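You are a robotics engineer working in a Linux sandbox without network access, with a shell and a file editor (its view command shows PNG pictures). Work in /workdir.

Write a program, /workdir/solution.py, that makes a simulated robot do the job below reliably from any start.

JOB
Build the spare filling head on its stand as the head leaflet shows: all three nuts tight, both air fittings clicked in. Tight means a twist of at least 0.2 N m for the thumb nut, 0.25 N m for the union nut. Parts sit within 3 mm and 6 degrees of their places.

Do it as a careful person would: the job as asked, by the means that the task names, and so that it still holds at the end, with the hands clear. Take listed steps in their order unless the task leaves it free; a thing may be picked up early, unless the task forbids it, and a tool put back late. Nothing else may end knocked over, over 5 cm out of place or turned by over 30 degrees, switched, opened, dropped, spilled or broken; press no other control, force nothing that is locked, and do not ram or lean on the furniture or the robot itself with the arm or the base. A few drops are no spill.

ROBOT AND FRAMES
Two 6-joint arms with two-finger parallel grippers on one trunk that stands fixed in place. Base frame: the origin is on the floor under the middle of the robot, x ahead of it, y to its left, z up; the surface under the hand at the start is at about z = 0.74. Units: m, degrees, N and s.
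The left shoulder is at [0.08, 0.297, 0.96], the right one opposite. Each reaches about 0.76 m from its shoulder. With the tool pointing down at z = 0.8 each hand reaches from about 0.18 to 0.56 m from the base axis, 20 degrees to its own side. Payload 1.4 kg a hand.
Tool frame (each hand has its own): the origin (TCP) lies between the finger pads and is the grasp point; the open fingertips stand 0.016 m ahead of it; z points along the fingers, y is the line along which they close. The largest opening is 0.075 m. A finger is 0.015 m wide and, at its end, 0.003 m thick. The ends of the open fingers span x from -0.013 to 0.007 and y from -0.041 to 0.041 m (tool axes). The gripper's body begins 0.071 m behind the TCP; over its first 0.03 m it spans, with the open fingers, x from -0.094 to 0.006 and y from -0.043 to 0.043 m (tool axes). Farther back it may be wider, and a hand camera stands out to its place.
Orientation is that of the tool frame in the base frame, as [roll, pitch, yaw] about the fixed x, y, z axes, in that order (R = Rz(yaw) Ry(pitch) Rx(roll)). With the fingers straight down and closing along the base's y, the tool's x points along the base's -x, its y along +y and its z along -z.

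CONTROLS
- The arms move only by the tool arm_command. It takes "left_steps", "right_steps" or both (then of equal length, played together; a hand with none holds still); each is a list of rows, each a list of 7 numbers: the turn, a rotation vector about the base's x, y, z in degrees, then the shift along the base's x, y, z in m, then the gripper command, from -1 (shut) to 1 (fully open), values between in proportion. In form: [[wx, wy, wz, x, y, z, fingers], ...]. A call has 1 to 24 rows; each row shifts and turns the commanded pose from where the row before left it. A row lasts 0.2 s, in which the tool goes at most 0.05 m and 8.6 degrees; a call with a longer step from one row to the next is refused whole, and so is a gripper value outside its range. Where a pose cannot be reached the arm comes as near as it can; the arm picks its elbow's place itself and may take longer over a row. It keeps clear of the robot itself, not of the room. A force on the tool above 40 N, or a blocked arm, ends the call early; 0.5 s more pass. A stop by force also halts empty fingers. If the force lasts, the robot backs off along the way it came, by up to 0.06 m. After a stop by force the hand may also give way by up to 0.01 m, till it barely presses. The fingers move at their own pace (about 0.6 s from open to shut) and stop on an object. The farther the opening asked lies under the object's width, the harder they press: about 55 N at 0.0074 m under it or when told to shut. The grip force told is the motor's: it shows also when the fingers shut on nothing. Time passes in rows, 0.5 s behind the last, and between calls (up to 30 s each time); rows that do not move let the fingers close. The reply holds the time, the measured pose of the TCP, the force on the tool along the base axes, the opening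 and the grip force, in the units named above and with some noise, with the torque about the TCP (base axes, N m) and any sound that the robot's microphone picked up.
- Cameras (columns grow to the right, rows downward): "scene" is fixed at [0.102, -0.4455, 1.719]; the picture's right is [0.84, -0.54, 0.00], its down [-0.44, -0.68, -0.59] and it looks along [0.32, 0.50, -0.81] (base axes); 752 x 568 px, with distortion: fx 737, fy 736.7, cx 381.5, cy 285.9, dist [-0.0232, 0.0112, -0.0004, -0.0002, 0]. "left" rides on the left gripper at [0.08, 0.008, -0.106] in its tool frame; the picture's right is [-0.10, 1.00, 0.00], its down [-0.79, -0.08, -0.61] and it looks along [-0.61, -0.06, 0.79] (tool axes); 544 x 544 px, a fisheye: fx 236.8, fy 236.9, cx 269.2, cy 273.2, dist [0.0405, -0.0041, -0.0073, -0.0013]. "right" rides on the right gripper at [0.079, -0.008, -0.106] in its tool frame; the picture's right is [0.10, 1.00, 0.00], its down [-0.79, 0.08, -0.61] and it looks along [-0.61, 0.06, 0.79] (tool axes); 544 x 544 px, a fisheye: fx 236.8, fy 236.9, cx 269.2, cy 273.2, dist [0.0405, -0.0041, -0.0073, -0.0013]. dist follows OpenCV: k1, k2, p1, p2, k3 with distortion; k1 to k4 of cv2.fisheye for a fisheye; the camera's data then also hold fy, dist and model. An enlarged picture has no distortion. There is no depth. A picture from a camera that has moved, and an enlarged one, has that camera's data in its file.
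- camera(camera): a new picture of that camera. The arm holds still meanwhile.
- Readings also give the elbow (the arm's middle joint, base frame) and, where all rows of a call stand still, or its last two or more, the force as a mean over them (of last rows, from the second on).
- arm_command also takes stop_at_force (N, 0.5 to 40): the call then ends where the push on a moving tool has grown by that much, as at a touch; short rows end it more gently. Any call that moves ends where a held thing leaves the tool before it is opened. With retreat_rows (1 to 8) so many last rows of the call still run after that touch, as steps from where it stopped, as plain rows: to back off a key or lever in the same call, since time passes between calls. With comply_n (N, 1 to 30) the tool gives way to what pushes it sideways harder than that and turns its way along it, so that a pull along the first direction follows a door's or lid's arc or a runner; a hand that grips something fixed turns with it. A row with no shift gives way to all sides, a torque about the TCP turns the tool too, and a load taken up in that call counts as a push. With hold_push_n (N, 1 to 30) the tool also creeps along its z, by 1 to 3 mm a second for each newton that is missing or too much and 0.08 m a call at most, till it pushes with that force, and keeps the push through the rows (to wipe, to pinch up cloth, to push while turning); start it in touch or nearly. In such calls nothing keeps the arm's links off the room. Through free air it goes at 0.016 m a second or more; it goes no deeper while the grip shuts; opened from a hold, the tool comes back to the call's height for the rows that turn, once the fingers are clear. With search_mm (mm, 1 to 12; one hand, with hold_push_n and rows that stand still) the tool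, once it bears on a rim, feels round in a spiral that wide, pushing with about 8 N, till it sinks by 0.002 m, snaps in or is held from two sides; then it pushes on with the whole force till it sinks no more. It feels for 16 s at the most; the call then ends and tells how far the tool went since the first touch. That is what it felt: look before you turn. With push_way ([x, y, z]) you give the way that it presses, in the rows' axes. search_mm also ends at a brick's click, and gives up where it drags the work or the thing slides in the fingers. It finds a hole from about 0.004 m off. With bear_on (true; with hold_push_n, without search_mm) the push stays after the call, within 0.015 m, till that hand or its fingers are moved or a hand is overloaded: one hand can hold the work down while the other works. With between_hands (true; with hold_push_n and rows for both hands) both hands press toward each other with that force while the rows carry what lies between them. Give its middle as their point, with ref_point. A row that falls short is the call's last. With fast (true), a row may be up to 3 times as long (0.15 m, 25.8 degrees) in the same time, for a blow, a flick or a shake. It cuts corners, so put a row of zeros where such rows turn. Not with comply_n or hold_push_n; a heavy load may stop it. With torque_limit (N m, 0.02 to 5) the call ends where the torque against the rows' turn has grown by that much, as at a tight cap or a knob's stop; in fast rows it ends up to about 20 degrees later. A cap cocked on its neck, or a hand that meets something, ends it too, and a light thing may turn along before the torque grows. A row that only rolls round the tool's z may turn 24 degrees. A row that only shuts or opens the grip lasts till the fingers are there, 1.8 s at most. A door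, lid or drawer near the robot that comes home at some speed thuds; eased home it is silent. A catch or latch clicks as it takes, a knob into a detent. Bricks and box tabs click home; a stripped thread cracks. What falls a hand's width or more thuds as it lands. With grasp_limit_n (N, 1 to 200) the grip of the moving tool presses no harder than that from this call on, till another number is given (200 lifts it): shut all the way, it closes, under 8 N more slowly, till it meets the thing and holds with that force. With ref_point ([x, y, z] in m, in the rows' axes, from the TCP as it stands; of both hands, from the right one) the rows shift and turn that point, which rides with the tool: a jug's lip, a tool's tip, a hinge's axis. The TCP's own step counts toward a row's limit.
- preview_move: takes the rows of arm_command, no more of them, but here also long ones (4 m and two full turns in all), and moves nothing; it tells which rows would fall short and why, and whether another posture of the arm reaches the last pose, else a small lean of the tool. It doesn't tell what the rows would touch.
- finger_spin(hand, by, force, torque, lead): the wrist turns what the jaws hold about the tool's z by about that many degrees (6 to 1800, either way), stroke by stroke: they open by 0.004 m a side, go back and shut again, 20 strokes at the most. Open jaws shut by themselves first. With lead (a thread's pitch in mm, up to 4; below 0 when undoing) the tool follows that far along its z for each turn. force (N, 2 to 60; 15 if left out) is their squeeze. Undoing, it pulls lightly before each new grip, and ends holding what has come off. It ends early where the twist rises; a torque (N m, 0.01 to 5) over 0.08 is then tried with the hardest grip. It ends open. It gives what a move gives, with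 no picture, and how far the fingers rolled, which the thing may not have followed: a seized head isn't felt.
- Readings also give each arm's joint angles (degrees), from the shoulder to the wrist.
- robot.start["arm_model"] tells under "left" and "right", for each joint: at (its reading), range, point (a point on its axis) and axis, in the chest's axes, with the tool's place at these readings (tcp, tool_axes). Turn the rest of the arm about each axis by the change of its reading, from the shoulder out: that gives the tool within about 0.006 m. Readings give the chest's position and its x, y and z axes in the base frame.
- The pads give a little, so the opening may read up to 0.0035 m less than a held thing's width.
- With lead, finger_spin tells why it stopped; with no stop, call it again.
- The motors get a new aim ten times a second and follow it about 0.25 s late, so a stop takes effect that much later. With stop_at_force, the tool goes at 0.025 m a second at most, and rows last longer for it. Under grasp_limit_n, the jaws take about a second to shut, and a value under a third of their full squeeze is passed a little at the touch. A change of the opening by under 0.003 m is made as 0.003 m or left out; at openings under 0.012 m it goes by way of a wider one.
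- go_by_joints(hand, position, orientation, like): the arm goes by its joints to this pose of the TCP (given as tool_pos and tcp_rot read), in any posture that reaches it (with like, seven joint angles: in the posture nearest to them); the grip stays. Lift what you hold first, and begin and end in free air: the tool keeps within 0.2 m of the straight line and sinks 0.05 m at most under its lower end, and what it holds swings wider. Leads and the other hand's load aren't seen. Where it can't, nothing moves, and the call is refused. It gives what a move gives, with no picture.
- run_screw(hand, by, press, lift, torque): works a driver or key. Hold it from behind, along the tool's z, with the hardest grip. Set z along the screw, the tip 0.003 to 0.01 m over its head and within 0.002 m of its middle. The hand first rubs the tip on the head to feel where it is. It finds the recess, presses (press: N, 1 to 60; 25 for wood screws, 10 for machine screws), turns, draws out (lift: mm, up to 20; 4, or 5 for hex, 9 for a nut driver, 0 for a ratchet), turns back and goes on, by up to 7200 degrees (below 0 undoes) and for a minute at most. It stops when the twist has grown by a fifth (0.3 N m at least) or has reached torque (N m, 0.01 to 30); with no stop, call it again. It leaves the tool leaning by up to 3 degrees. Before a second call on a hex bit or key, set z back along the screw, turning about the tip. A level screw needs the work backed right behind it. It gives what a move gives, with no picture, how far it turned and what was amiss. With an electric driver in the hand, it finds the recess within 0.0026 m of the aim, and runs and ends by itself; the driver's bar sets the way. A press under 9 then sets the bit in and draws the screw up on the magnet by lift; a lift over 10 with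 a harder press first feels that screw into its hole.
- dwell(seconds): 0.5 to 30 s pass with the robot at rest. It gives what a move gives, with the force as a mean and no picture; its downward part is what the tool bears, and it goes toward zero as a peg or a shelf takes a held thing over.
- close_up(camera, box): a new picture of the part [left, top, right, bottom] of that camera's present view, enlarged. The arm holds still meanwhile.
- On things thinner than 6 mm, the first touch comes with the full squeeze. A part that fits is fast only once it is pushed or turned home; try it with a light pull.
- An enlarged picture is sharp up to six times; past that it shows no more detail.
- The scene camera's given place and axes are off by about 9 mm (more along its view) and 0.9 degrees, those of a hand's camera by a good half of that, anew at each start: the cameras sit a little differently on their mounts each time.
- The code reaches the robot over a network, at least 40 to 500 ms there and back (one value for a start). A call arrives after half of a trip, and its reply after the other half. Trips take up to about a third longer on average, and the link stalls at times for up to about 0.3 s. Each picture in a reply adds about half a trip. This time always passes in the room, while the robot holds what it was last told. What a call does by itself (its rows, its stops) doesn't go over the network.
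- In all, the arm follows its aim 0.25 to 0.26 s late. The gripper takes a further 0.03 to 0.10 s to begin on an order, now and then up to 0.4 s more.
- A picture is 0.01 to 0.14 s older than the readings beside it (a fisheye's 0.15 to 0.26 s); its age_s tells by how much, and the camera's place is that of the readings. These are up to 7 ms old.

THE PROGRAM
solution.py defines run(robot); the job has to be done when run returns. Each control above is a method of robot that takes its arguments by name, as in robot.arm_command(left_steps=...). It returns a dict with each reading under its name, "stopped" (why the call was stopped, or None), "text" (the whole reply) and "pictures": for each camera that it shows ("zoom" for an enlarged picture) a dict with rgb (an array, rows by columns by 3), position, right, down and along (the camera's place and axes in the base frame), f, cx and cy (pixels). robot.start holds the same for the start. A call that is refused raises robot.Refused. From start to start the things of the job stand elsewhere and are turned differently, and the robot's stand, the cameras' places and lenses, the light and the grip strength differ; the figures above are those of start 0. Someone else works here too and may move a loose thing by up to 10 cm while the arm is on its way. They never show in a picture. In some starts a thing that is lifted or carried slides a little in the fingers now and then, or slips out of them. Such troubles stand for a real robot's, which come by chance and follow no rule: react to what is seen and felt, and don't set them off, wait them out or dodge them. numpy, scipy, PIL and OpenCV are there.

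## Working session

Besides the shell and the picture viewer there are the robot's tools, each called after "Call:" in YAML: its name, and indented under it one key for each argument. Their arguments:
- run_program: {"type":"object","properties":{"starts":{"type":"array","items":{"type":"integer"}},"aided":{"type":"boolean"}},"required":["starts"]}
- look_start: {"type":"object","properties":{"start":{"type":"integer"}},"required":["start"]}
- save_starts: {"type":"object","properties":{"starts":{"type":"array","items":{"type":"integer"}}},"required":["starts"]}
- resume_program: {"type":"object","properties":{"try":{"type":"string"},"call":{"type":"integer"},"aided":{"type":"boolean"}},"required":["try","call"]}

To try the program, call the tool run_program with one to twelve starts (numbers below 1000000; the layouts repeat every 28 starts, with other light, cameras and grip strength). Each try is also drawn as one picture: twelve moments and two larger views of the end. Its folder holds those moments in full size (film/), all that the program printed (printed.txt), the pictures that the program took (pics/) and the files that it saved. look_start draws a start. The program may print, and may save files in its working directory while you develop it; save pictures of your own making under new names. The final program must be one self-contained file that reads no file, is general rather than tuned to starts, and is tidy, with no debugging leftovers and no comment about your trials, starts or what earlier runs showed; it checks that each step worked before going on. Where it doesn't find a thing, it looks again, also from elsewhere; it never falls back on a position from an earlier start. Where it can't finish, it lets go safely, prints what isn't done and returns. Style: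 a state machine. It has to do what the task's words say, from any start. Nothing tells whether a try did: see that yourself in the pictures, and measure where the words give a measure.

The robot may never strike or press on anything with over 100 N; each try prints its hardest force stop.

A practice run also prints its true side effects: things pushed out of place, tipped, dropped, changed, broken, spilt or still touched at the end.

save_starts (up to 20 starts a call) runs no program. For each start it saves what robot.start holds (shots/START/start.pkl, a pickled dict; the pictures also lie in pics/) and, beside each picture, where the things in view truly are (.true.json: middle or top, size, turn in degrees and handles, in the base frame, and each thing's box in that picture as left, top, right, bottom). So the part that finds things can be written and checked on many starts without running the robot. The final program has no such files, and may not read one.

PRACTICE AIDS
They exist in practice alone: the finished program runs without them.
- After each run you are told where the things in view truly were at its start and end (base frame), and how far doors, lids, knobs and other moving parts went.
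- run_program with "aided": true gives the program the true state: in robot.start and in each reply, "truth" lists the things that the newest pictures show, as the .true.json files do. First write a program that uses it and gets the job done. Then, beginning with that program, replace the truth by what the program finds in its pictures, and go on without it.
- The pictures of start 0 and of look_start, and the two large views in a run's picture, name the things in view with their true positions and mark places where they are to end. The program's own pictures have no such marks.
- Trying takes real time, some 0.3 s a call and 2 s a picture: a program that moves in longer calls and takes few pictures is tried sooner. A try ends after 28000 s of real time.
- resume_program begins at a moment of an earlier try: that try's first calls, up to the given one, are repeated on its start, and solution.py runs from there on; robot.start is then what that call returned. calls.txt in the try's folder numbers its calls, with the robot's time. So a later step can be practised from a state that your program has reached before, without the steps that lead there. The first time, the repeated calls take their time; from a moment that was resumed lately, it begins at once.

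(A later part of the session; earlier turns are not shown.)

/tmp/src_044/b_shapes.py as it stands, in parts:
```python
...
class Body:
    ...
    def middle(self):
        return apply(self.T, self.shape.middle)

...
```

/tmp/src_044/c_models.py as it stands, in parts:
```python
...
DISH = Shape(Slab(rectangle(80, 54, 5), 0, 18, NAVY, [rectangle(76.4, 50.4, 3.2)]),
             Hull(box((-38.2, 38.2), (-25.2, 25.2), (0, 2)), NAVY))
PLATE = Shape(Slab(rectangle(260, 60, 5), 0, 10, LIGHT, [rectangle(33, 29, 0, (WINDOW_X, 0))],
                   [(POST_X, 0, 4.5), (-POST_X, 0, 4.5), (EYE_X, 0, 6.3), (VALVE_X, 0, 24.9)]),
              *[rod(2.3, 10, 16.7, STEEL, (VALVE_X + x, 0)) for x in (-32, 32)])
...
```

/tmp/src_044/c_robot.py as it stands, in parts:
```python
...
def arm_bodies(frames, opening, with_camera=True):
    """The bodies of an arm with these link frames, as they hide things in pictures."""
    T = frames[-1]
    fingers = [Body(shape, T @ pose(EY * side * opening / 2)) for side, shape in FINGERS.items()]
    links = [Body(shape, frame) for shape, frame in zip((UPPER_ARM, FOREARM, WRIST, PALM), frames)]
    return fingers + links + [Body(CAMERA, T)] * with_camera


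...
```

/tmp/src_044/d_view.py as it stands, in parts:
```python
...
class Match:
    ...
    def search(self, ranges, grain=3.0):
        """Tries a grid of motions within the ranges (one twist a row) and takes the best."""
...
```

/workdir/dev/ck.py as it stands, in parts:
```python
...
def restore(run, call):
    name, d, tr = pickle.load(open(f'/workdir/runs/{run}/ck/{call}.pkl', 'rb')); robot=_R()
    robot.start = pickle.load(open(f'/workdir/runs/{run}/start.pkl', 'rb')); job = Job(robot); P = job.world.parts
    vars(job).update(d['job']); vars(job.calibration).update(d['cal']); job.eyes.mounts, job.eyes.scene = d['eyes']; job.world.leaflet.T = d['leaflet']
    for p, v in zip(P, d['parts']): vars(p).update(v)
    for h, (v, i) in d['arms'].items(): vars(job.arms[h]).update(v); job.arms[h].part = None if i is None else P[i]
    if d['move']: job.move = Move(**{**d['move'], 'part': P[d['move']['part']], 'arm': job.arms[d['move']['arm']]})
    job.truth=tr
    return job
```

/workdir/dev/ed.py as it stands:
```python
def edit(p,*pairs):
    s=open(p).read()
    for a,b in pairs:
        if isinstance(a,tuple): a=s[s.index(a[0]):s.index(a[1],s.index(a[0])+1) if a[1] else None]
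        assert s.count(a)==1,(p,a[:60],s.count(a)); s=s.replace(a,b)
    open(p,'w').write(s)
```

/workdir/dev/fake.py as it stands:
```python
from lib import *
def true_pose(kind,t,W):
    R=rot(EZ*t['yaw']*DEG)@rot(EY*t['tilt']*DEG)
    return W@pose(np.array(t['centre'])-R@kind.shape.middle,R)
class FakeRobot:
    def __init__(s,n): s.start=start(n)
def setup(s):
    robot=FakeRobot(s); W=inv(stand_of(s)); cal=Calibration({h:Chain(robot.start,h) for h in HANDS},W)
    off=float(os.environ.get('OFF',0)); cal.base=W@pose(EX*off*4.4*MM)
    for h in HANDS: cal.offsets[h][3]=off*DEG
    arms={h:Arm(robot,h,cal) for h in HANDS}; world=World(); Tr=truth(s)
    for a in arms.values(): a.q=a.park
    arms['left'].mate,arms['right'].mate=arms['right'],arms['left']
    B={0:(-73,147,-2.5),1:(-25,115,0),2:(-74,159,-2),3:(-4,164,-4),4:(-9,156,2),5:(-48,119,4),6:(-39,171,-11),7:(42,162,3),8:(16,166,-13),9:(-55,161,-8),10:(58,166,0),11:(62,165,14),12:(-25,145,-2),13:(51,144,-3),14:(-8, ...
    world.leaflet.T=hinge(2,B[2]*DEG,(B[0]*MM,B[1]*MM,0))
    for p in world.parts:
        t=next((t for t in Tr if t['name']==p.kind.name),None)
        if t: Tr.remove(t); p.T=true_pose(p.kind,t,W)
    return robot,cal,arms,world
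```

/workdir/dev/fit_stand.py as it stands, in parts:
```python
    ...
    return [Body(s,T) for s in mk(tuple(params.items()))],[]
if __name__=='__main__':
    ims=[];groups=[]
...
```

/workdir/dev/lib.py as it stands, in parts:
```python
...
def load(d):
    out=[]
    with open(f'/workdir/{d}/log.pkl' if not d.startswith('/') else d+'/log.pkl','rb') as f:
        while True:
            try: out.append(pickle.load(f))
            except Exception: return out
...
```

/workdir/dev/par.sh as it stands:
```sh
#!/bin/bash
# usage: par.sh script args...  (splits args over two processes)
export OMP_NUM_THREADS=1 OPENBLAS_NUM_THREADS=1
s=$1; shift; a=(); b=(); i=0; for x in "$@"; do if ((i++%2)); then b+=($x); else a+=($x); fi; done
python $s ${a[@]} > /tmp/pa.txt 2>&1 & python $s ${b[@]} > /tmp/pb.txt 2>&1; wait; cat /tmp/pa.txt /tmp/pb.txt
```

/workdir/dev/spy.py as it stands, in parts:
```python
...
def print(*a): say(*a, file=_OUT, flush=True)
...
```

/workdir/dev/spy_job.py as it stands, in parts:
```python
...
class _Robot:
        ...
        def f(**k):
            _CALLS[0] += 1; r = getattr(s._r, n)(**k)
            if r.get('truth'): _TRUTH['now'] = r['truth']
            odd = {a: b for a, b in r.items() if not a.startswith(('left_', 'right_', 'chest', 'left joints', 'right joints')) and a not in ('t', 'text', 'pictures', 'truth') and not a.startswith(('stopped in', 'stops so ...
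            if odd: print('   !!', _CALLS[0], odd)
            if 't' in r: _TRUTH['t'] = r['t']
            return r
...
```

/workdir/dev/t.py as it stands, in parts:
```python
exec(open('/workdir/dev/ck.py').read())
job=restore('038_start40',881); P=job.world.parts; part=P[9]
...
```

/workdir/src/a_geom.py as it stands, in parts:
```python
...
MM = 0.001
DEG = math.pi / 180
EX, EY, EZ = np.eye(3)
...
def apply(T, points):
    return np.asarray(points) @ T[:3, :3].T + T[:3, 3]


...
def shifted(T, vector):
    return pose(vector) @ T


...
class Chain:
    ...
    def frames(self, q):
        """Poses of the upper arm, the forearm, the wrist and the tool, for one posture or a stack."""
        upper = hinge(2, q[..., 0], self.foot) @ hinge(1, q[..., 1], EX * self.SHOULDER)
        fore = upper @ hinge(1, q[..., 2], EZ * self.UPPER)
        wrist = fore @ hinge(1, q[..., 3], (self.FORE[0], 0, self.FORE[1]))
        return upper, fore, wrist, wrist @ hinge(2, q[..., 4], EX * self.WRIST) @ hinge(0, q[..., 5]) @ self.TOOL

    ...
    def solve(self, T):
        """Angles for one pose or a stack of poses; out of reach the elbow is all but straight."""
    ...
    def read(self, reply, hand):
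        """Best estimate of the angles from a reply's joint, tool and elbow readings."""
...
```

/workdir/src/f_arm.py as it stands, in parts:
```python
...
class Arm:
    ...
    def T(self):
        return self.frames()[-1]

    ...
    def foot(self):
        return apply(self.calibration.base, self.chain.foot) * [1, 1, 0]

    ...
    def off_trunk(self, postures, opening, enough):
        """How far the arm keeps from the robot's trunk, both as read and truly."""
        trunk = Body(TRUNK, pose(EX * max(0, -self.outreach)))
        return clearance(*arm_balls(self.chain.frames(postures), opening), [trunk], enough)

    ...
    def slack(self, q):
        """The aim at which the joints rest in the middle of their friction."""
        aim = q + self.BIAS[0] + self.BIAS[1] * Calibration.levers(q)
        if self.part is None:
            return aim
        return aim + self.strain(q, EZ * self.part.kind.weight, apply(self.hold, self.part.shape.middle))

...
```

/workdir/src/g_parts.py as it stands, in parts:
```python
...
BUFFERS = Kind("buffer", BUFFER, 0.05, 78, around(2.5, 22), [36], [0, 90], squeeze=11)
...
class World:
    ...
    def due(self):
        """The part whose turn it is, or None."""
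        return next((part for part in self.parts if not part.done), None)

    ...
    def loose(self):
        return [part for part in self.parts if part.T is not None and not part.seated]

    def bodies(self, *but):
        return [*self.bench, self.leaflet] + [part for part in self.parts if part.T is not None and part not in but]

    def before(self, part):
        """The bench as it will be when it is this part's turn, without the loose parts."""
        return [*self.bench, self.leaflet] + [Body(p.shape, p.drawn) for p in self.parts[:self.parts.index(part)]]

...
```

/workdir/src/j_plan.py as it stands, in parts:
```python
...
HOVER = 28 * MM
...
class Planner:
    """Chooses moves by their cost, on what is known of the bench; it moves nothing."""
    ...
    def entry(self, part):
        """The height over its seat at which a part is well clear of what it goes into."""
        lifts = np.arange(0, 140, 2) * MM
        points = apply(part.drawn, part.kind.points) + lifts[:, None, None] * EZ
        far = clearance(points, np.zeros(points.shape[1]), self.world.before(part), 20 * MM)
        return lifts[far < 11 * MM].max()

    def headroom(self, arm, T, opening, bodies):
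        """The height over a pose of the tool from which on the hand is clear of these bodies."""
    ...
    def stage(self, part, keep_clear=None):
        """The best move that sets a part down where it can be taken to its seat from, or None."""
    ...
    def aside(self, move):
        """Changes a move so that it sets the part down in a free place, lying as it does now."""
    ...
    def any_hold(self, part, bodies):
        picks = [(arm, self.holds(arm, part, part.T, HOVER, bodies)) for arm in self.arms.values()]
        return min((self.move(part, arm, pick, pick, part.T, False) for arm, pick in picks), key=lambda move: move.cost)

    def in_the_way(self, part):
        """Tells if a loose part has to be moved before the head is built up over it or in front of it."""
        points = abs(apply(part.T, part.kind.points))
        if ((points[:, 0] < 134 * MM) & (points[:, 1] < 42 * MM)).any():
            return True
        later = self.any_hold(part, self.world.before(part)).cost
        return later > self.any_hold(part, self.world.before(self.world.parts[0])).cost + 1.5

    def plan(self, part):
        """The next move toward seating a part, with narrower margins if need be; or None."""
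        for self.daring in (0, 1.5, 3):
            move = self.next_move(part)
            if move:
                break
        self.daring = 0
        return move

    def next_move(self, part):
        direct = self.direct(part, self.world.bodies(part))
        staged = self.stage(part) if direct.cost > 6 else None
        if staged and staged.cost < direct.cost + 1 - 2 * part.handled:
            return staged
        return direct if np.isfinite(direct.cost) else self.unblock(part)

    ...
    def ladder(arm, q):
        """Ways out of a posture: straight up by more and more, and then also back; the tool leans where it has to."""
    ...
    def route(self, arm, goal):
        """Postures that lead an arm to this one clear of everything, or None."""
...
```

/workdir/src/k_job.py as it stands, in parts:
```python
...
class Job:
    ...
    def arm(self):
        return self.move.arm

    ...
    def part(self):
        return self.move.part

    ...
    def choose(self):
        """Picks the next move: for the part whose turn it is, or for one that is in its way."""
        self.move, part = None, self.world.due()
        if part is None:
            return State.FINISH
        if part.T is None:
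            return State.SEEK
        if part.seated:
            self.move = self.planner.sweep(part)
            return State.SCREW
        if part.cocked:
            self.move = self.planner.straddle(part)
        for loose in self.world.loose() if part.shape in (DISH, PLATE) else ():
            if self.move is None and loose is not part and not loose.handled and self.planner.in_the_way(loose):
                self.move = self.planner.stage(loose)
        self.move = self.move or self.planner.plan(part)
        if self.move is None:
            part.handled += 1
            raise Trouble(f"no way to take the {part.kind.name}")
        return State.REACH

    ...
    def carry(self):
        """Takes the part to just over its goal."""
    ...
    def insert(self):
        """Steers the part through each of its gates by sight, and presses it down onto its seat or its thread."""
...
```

```bash
cd /workdir; python - <<'E'
exec(open('/workdir/dev/ed.py').read())
edit('/workdir/src/j_plan.py',
(('    def in_the_way(self, part):','    def next_move(self, part):'),'''    def in_the_way(self, part):
        """Tells if a loose part has to be moved before the head is built up over it or in front of it."""
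        points = abs(apply(part.T, part.kind.points))
        if ((points[:, 0] < 134 * MM) & (points[:, 1] < 42 * MM)).any():
            return True
        if abs(part.middle[0]) > 0.3 or part.middle[1] < -0.15:
            return False
        now, later = (self.any_hold(part, self.world.before(when)).cost for when in (self.world.due(), part))
        return later >= now + 1.5

    def dare(self, plan, part):
        """The move that a plan gives for a part, with narrower margins if need be; or None."""
        for self.daring in (0, 1.5, 3):
            move = plan(part)
            if move:
                break
        self.daring = 0
        return move

'''),
('''    def next_move(self, part):
''','''    def advance(self, part):
        """The next move toward seating a part, or None."""
'''))
edit('/workdir/src/k_job.py',
('''        for loose in self.world.loose() if part.shape in (DISH, PLATE) else ():
            if self.move is None and loose is not part and not loose.handled and self.planner.in_the_way(loose):
                self.move = self.planner.stage(loose)
        self.move = self.move or self.planner.plan(part)
''','''        for loose in self.world.loose() if part.kind is not BUFFERS else ():
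            if self.move is None and loose is not part and not loose.handled and self.planner.in_the_way(loose):
                self.move = self.planner.dare(self.planner.stage, loose)
        self.move = self.move or self.planner.dare(self.planner.advance, part)
'''))
E
cat > dev/sim_plan.py <<'E'
from fake import *
def from_run(run):
    exec(open('/workdir/dev/ck.py').read().split('\n',1)[1],globals())
    calls=sorted(int(f[:-4]) for f in os.listdir(f'/workdir/runs/{run}/ck'))
    for c in calls:
        if pickle.load(open(f'/workdir/runs/{run}/ck/{c}.pkl','rb'))[0]=='reach': break
    job=restore(run,c)
    for a in job.arms.values(): a.q=a.park
    return job.arms,job.calibration,job.world
def play(arms,cal,world):
    P=Planner(arms,cal,world); out=[]
    def do(m):
        a=m.arm; p=m.part; a.opening=a.grip=m.opening; T=p.T@m.grip
        h=P.headroom(a,T,m.opening,world.bodies(p)); q=a.solve(shifted(T,EZ*h)); r1=P.route(a,q); a.q=a.solve(T); a.carry(p); a.q=q; a.opening=a.grip=m.width
        if abs(m.grip[2,1])>0.8: a.q=a.solve(T); P.aside(m); a.q=q
        q=a.solve(shifted(m.place,EZ*(P.entry(p)-p.kind.drop if m.final else HOVER))); r2=P.route(a,q); a.q=q; a.carry(None); p.T=m.goal; p.seated=p.done=m.final; p.handled+=1
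        r3=P.route(a,a.park); a.q=a.park
        out.append('%s%s:%s%.0f/%.0f(%.1f)%s'%('' if m.final else '~',p.kind.name.split()[-1],a.hand[0],np.degrees(np.arccos(-T[2,2].clip(-1,1))),np.degrees(np.arccos(-m.place[2,2].clip(-1,1))),m.cost,''.join('!%d'%i for i,r in enumerate((r1,r2,r3)) if r is None)+('H%.0f'%(h/MM))*int(h>HOVER+MM)+'T'*int(m.tight)))
    for p in world.parts:
        if p.done: continue
        for k in range(12 if p.T is not None else 0):
            m=None
            for o in world.loose() if p.kind is not BUFFERS else ():
                if m is None and o is not p and not o.handled and P.in_the_way(o):
                    m=P.dare(P.stage,o)
                    if m is None and 'CANT'+o.kind.name.split()[-1] not in out: out.append('CANT'+o.kind.name.split()[-1])
            m=m or P.dare(P.advance,p)
            if m is None: break
            do(m)
            if m.final: break
        if not p.seated: out.append('FAIL'+p.kind.name.split()[-1]+'' if p.T is None else 'FAIL%s%s'%(p.kind.name.split()[-1],str((p.middle/MM).round()).replace(' ','_'))); p.T=p.drawn; p.seated=p.done=True
    return out
def brief(out):
    import re
    return ' '.join(x for x in out if re.search('[HT!~]|FAIL',x) or float(re.search(r'\((.*)\)',x)[1])>5)
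if __name__=='__main__':
    for s in sys.argv[1:]:
        t0=time.time(); out=play(*from_run(s)); print(s,brief(out),'%.0fs'%(time.time()-t0),flush=True)
E
ls -d runs/0{28,29,32,38,44}_* | sed 's#runs/##' | awk -F'start' '{print $2%28, $0}' | sort -n | awk '{a[$1]=$2} END{for(k in a) print k, a[k]}' | sort -n | tr '\n' ';'
```

```text
0 032_start28;1 038_start29;2 029_start2;3 038_start31;4 029_start4;5 038_start33;6 032_start34;7 029_start7;8 038_start36;9 032_start37;10 032_start38;11 029_start11;12 038_start40;13 032_start41;14 032_start42;15 029_start15;16 038_start44;17 032_start45;18 038_start46;19 038_start47;20 044_start20;21 044_start21;22 044_start22;23 044_start23;24 044_start24;25 044_start25;26 044_start26;27 044_start27;
```

```bash
cd /workdir; L=$(ls -d runs/0{28,29,32,38,44}_* | sed 's#runs/##' | awk -F'start' '{print $2%28, $0}' | sort -n | awk '{a[$1]=$2} END{for(k in a) print k, a[k]}' | sort -n | cut -d' ' -f2); echo $L > dev/layouts.txt; time dev/par.sh dev/sim_plan.py $L
```

```text
Still running in the background as job /tmp/bash_jobs.1000/b8906a4cc9de (pid 3771).
```

```bash
cat /tmp/bash_jobs.1000/b8906a4cc9de/stdout /tmp/bash_jobs.1000/b8906a4cc9de/stderr
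```

```text
032_start28 ~fitting:l9/9(3.1) ~fitting:l49/49(6.3) 50s
029_start2 ~fitting:l31/31(9.3)T ~fitting:l21/21(7.9)T 42s
029_start4 ~liner:l20/20(0.2) ~fitting:l39/39(7.1) ~fitting:l1/1(2.7) 64s
032_start34 ~eye:r30/30(0.2) ~fitting:l1/1(9.5) 63s
038_start36 ~liner:l20/20(0.3) ~fitting:l39/39(7.2) plate:l35/35(3.5)T nut:l30/30(3.2)H52 ~fitting:l49/49(8.6)T 48s
032_start38 ~liner:l20/20(0.5) nut:r45/45(3.7)T ~fitting:l39/39(5.0) ~fitting:l19/19(7.7) 65s
038_start40 ~fitting:l19/19(5.0)T plate:l50/50(6.8)H40T ~liner:l8/0(2.6) ~fitting:l1/1(10.1)H40 84s
032_start42 ~gripper:r40/40(0.8) ~buffer:r45/45(6.8)T ~fitting:r41/41(13.6)T 71s
038_start44 buffer:r45/45(2.4)H40 ~liner:l30/30(0.7) ~plate:r10/10(2.7) ~eye:l3/3(2.6) 75s
038_start46 ~nut:r20/20(0.8) ~liner:l52/20(2.2) ~fitting:l1/1(5.3) 77s
044_start20 ~nut:l20/20(0.7) ~liner:r35/35(0.5) ~plate:r20/20(2.5) ~stem:l47/47(3.6) eye:l3/90(5.4) ~fitting:l29/29(4.3) ~fitting:l9/9(3.0) 57s
044_start22 ~fitting:l19/19(3.9) ~plate:r10/10(2.5) ~fitting:l1/1(9.5) ~fitting:l19/19(7.0) 61s
044_start24 ~buffer:l30/30(8.4)T ~gripper:r45/45(1.1) ~fitting:r29/29(6.0)T ~fitting:l39/39(8.1) 46s
044_start26 ~nut:l30/30(0.2) ~body:r50/50(2.6) ~fitting:r51/40(5.0)T ~fitting:l1/1(9.1) 50s
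038_start29 ~nut:l20/20(0.1) ~fitting:l49/49(6.6)H88 ~fitting:l11/11(3.9) 62s
038_start31 ~fitting:l9/9(4.2) ~fitting:l39/39(3.7) 101s
038_start33 ~fitting:l19/19(9.7) ~dish:r55/55(10.7) ~nut:r20/20(0.1) ~fitting:l31/31(7.1)T 52s
029_start7 ~nut:l30/30(0.2) ~fitting:r51/40(6.3) ~fitting:l10/10(6.5)T 98s
032_start37 buffer:l40/40(2.9)H40T ~liner:r30/30(0.5) 66s
029_start11 buffer:l20/20(0.6)H40 ~liner:l40/40(2.7) ~fitting:l1/1(10.6)T ~fitting:l51/40(5.3) ~dish:r30/30(1.0) fitting:l51/40(3.3)T 61s
032_start41 ~spring:l30/30(0.7) ~fitting:l1/1(3.0) ~fitting:l49/49(11.8)H40T 67s
029_start15 ~liner:l16/55(1.6) ~gripper:r40/40(1.1) ~fitting:l1/1(9.0)T nut:l50/50(4.4)T ~fitting:l19/19(3.0) 44s
032_start45 ~buffer:l10/10(2.2) ~nut:r20/20(0.7) ~fitting:l29/29(4.9) fitting:l21/70(3.6)!0 72s
038_start47 ~fitting:l31/31(5.5)T ~fitting:l39/39(9.7)T ~nut:r20/20(0.1) ~gripper:l30/30(1.4) 52s
044_start21 ~liner:l30/30(0.7) ~fitting:l1/1(4.6) ~fitting:l29/29(8.2)T 45s
044_start23 ~eye:l35/35(0.2) ~fitting:l19/19(11.3)T ~fitting:r39/39(4.5) 51s
044_start25 ~liner:l20/20(0.2) ~fitting:r49/49(9.2)!1!2T 64s
044_start27 ~liner:l20/20(0.3) ~fitting:l29/29(9.1)T ~dish:r40/40(0.7) ~fitting:l9/9(3.3) 50s

real	14m44.189s
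user	27m14.924s
sys	1m27.360s
```

```bash
cd /workdir; cat > /tmp/a.py <<'E'
import sys; sys.path.insert(0,'/workdir/dev')
from sim_plan import *
import sim_plan
orig=Planner.route
def route(self,arm,goal):
    r=orig(self,arm,goal)
    if r is None:
        mate=arm.mate
        bodies = self.world.bodies(arm.part) + arm_bodies(mate.frames(), mate.opening)
        load = [np.insert(apply(arm.hold, arm.part.kind.points), 3, 0, axis=1)] if arm.part else []
        for nm,q in (('out',arm.q),('in',goal)):
            T=arm.frames(q)[-1]; print(nm,arm.hand,(q/DEG).round(),(T[:3,3]/MM).round(),T[:3,2].round(2),'foot',arm.foot.round(2))
            for way in self.ladder(arm,q)[::2] if abs(q-arm.park).max()>.1 else ():
                qq=way[-1]; ps=np.linspace(way[-2] if len(way)>1 else qq,qq,5); o=max(arm.opening,arm.grip)
                print('   ',(arm.frames(qq)[-1][:3,3]/MM).round(),(qq/DEG).round(),'slack',(self.slack(arm,ps,o,bodies,.018,load=load)/MM).round(1),'trunk',(arm.off_trunk(ps,o,.02)/MM).round(1))
    return r
Planner.route=route
print(brief(play(*from_run(sys.argv[1]))))
E
(python /tmp/a.py 032_start45 > /tmp/o1.txt 2>&1 & python /tmp/a.py 044_start25 > /tmp/o2.txt 2>&1; wait); cat /tmp/o1.txt /tmp/o2.txt
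```

```text
out left [ 88. -40.  35.  75.   0.   0.] [-471. -407.  265.] [-0.4   0.05 -0.92] foot [-0.33 -0.42  0.  ]
in left [   5.   67.  -38.   59.  -18. -103.] [-297.  127.   46.] [ 0.33  0.13 -0.93] foot [-0.33 -0.42  0.  ]
    [-297.  127.   46.] [   5.   67.  -38.   59.  -18. -103.] slack [18. 18. 18. 18. 18.] trunk [20. 20. 20. 20. 20.]
    [-313. -118.   71.] [ 15.  19.  43.  29. -19. -94.] slack [18.   6.2 -4.6 -8.2 -1.3] trunk [20. 20. 20. 20. 20.]
    [-313. -118.  101.] [ 15.  14.  40.  37. -19. -94.] slack [18.   6.2 -4.7 -8.2 -1.3] trunk [20. 20. 20. 20. 20.]
    [-313. -118.  141.] [ 15.   8.  36.  47. -19. -94.] slack [18.   6.  -5.  -8.3 -1.3] trunk [20. 20. 20. 20. 20.]
    [-313. -118.  186.] [ 15.   4.  30.  58. -19. -94.] slack [18.   6.3 -4.1 -7.4 -1.3] trunk [20. 20. 20. 20. 20.]
    [-313. -118.  236.] [ 15.   1.  21.  69. -19. -94.] slack [18.   7.  -2.2 -5.8 -1.3] trunk [20. 20. 20. 20. 20.]
    [-313. -118.  291.] [ 15.   1.   9.  82. -19. -94.] slack [18.   7.4 -1.2 -4.8 -1.3] trunk [20. 20. 20. 20. 20.]
    [-313. -120.  345.] [ 17.  -7.   6.  81. -23. -92.] slack [18.   4.4 -5.1 -9.  18. ] trunk [20. 20. 20. 20. 20.]
~buffer:l10/10(2.2) ~nut:r20/20(0.7) ~fitting:l29/29(4.9) fitting:l21/70(3.6)!0
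out right [ 63.  68. -34.  10.   5.  -2.] [-172. -138.   42.] [-0.71  0.26 -0.66] foot [ 0.42 -0.42  0.  ]
    [-172. -138.   42.] [ 63.  68. -34.  10.   5.  -2.] slack [8.6 8.6 8.6 8.6 8.6] trunk [20. 20. 20. 20. 20.]
    [ 148. -289.   67.] [ 62.   3.  74. -33.   7.  -4.] slack [ 18.   18.   18.  -24.3 -46.6] trunk [ 20.   20.   20.  -24.3 -46.6]
    [ 147. -289.   99.] [62. -5. 62. -3.  6. -4.] slack [ 18.   18.   17.3 -15.1 -36. ] trunk [ 20.   20.   17.3 -15.1 -36. ]
    [ 148. -274.  138.] [ 58. -14.  61.   0.   9.  -6.] slack [ 18.   18.   18.   18.  -13.2] trunk [ 20.   20.   20.   20.  -13.2]
    [ 148. -289.  182.] [ 62. -24.  58.  10.   7.  -4.] slack [18.  18.  18.  18.   7.4] trunk [20.  20.  20.  20.   7.4]
    [ 148. -289.  232.] [ 62. -27.  48.  23.   7.  -4.] slack [18. 18. 18. 18. 18.] trunk [20. 20. 20. 20. 20.]
    [ 148. -289.  287.] [ 62. -27.  36.  36.   7.  -4.] slack [18. 18. 18. 18. 18.] trunk [20. 20. 20. 20. 20.]
    [ 148. -289.  342.] [ 62. -25.  21.  48.   7.  -4.] slack [18. 18. 18. 18. 18.] trunk [20. 20. 20. 20. 20.]
in right [ 58.  28.  48. -31.   2.   1.] [  63. -205.   42.] [-0.65  0.38 -0.66] foot [ 0.42 -0.42  0.  ]
    [  63. -205.   42.] [ 58.  28.  48. -31.   2.   1.] slack [0.7 0.7 0.7 0.7 0.7] trunk [0.7 0.7 0.7 0.7 0.7]
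    [ 162. -249.   67.] [ 55.   5.  72. -33.   5.  -2.] slack [  1.1 -12.9 -18.1 -21.6 -31.1] trunk [  1.1 -12.9 -18.1 -21.6 -31.1]
    [ 158. -246.  101.] [56.  8. 40. 23.  3. -2.] slack [  1.1 -10.1 -21.5 -10.   -0.2] trunk [  1.1 -10.1 -21.5 -10.   -0.2]
    [ 160. -247.  140.] [56. -4. 45. 21.  3. -2.] slack [12.3 18.  18.  18.  13.4] trunk [12.3 18.9 20.  20.  13.4]
    [ 162. -264.  182.] [ 58. -24.  58.  10.   2.   1.] slack [18. 18. 18. 18. 18.] trunk [20.  20.  20.  20.  18.9]
    [ 162. -264.  232.] [ 58. -27.  48.  23.   2.   1.] slack [18. 18. 18. 18. 18.] trunk [20. 20. 20. 20. 20.]
    [ 162. -264.  287.] [ 58. -27.  36.  36.   2.   1.] slack [18. 18. 18. 18. 18.] trunk [20. 20. 20. 20. 20.]
    [ 162. -264.  342.] [ 58. -25.  22.  47.   2.   1.] slack [18. 18. 18. 18. 18.] trunk [20. 20. 20. 20. 20.]
out right [ 58.  28.  48. -31.   2.   1.] [  63. -205.   42.] [-0.65  0.38 -0.66] foot [ 0.42 -0.42  0.  ]
    [  63. -205.   42.] [ 58.  28.  48. -31.   2.   1.] slack [0.7 0.7 0.7 0.7 0.7] trunk [0.7 0.7 0.7 0.7 0.7]
    [ 162. -249.   67.] [ 55.   5.  72. -33.   5.  -2.] slack [  1.1 -12.9 -18.1 -21.6 -31.1] trunk [  1.1 -12.9 -18.1 -21.6 -31.1]
    [ 158. -246.  101.] [56.  8. 40. 23.  3. -2.] slack [  1.1 -10.1 -21.5 -10.   -0.2] trunk [  1.1 -10.1 -21.5 -10.   -0.2]
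    [ 160. -247.  140.] [56. -4. 45. 21.  3. -2.] slack [12.3 18.  18.  18.  13.4] trunk [12.3 18.9 20.  20.  13.4]
    [ 162. -264.  182.] [ 58. -24.  58.  10.   2.   1.] slack [18. 18. 18. 18. 18.] trunk [20.  20.  20.  20.  18.9]
    [ 162. -264.  232.] [ 58. -27.  48.  23.   2.   1.] slack [18. 18. 18. 18. 18.] trunk [20. 20. 20. 20. 20.]
    [ 162. -264.  287.] [ 58. -27.  36.  36.   2.   1.] slack [18. 18. 18. 18. 18.] trunk [20. 20. 20. 20. 20.]
    [ 162. -264.  342.] [ 58. -25.  22.  47.   2.   1.] slack [18. 18. 18. 18. 18.] trunk [20. 20. 20. 20. 20.]
in right [-88. -40.  35.  75.   0.   0.] [ 561. -414.  264.] [ 0.4   0.   -0.92] foot [ 0.42 -0.42  0.  ]
~liner:l20/20(0.2) ~fitting:r49/49(9.2)!1!2T
```

```bash
cd /workdir; ls; ls src dev; wc -l src/*.py; cat dev/mk.sh; free -m; df -h /workdir | tail -1
```

```text
dev
pics
runs
shots
solution.py
src
start0
dev:
all.pkl
an_arm.py
ba.py
bias.py
cal.pkl
cases.py
ck.py
det0.py
drift.py
ed.py
exp1.py
exp2.py
exp3.py
exp4.py
exp5.py
exp7.py
exp8.py
exp_head.py
exp_survey.py
f.sh
fake.py
final.py
fit_all.py
fit_board.py
fit_fing.py
fit_parts.py
fit_parts0.py
fit_stand.py
fit_stand2.py
found
fric.pkl
gask.py
kin0.py
lay.py
layouts.txt
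leaf.png
leaf.py
lib.py
lint.py
m.png
m0.png
m1.png
mem.sh
mk.sh
o.png
ov.sh
over.sh
paints.pkl
paints.py
par.sh
plot.py
s.sh
scene.pkl
show.sh
show_found.py
sim_plan.py
spy.py
spy_job.py
stop11.py
stress.py
strokes.pkl
sv.py
t.py
t2.py
times.py
true.py

src:
a_geom.py
b_shapes.py
c_models.py
c_robot.py
d_view.py
e_calib.py
f_arm.py
g_parts.py
h_sight.py
i_find.py
j_plan.py
k_job.py
   204 src/a_geom.py
   302 src/b_shapes.py
    77 src/c_models.py
    76 src/c_robot.py
   323 src/d_view.py
    92 src/e_calib.py
   236 src/f_arm.py
   214 src/g_parts.py
   110 src/h_sight.py
   241 src/i_find.py
   342 src/j_plan.py
   531 src/k_job.py
  2748 total
#!/bin/bash
# usage: mk.sh [extra files]; RES=runs/NNN_startS/ck/N.pkl
cd /workdir; cat src/*.py dev/spy.py dev/spy_job.py "$@" > solution.py; echo "RESUME='/workdir/$RES'" >> solution.py; python -c "compile(open('solution.py').read(),'s','exec')"
python dev/lint.py
               total        used        free      shared  buff/cache   available
Mem:            3984         314        3725          13         137        3670
Swap:              0           0           0
/dev/vda        252G  3.7G   78G   5% /
```

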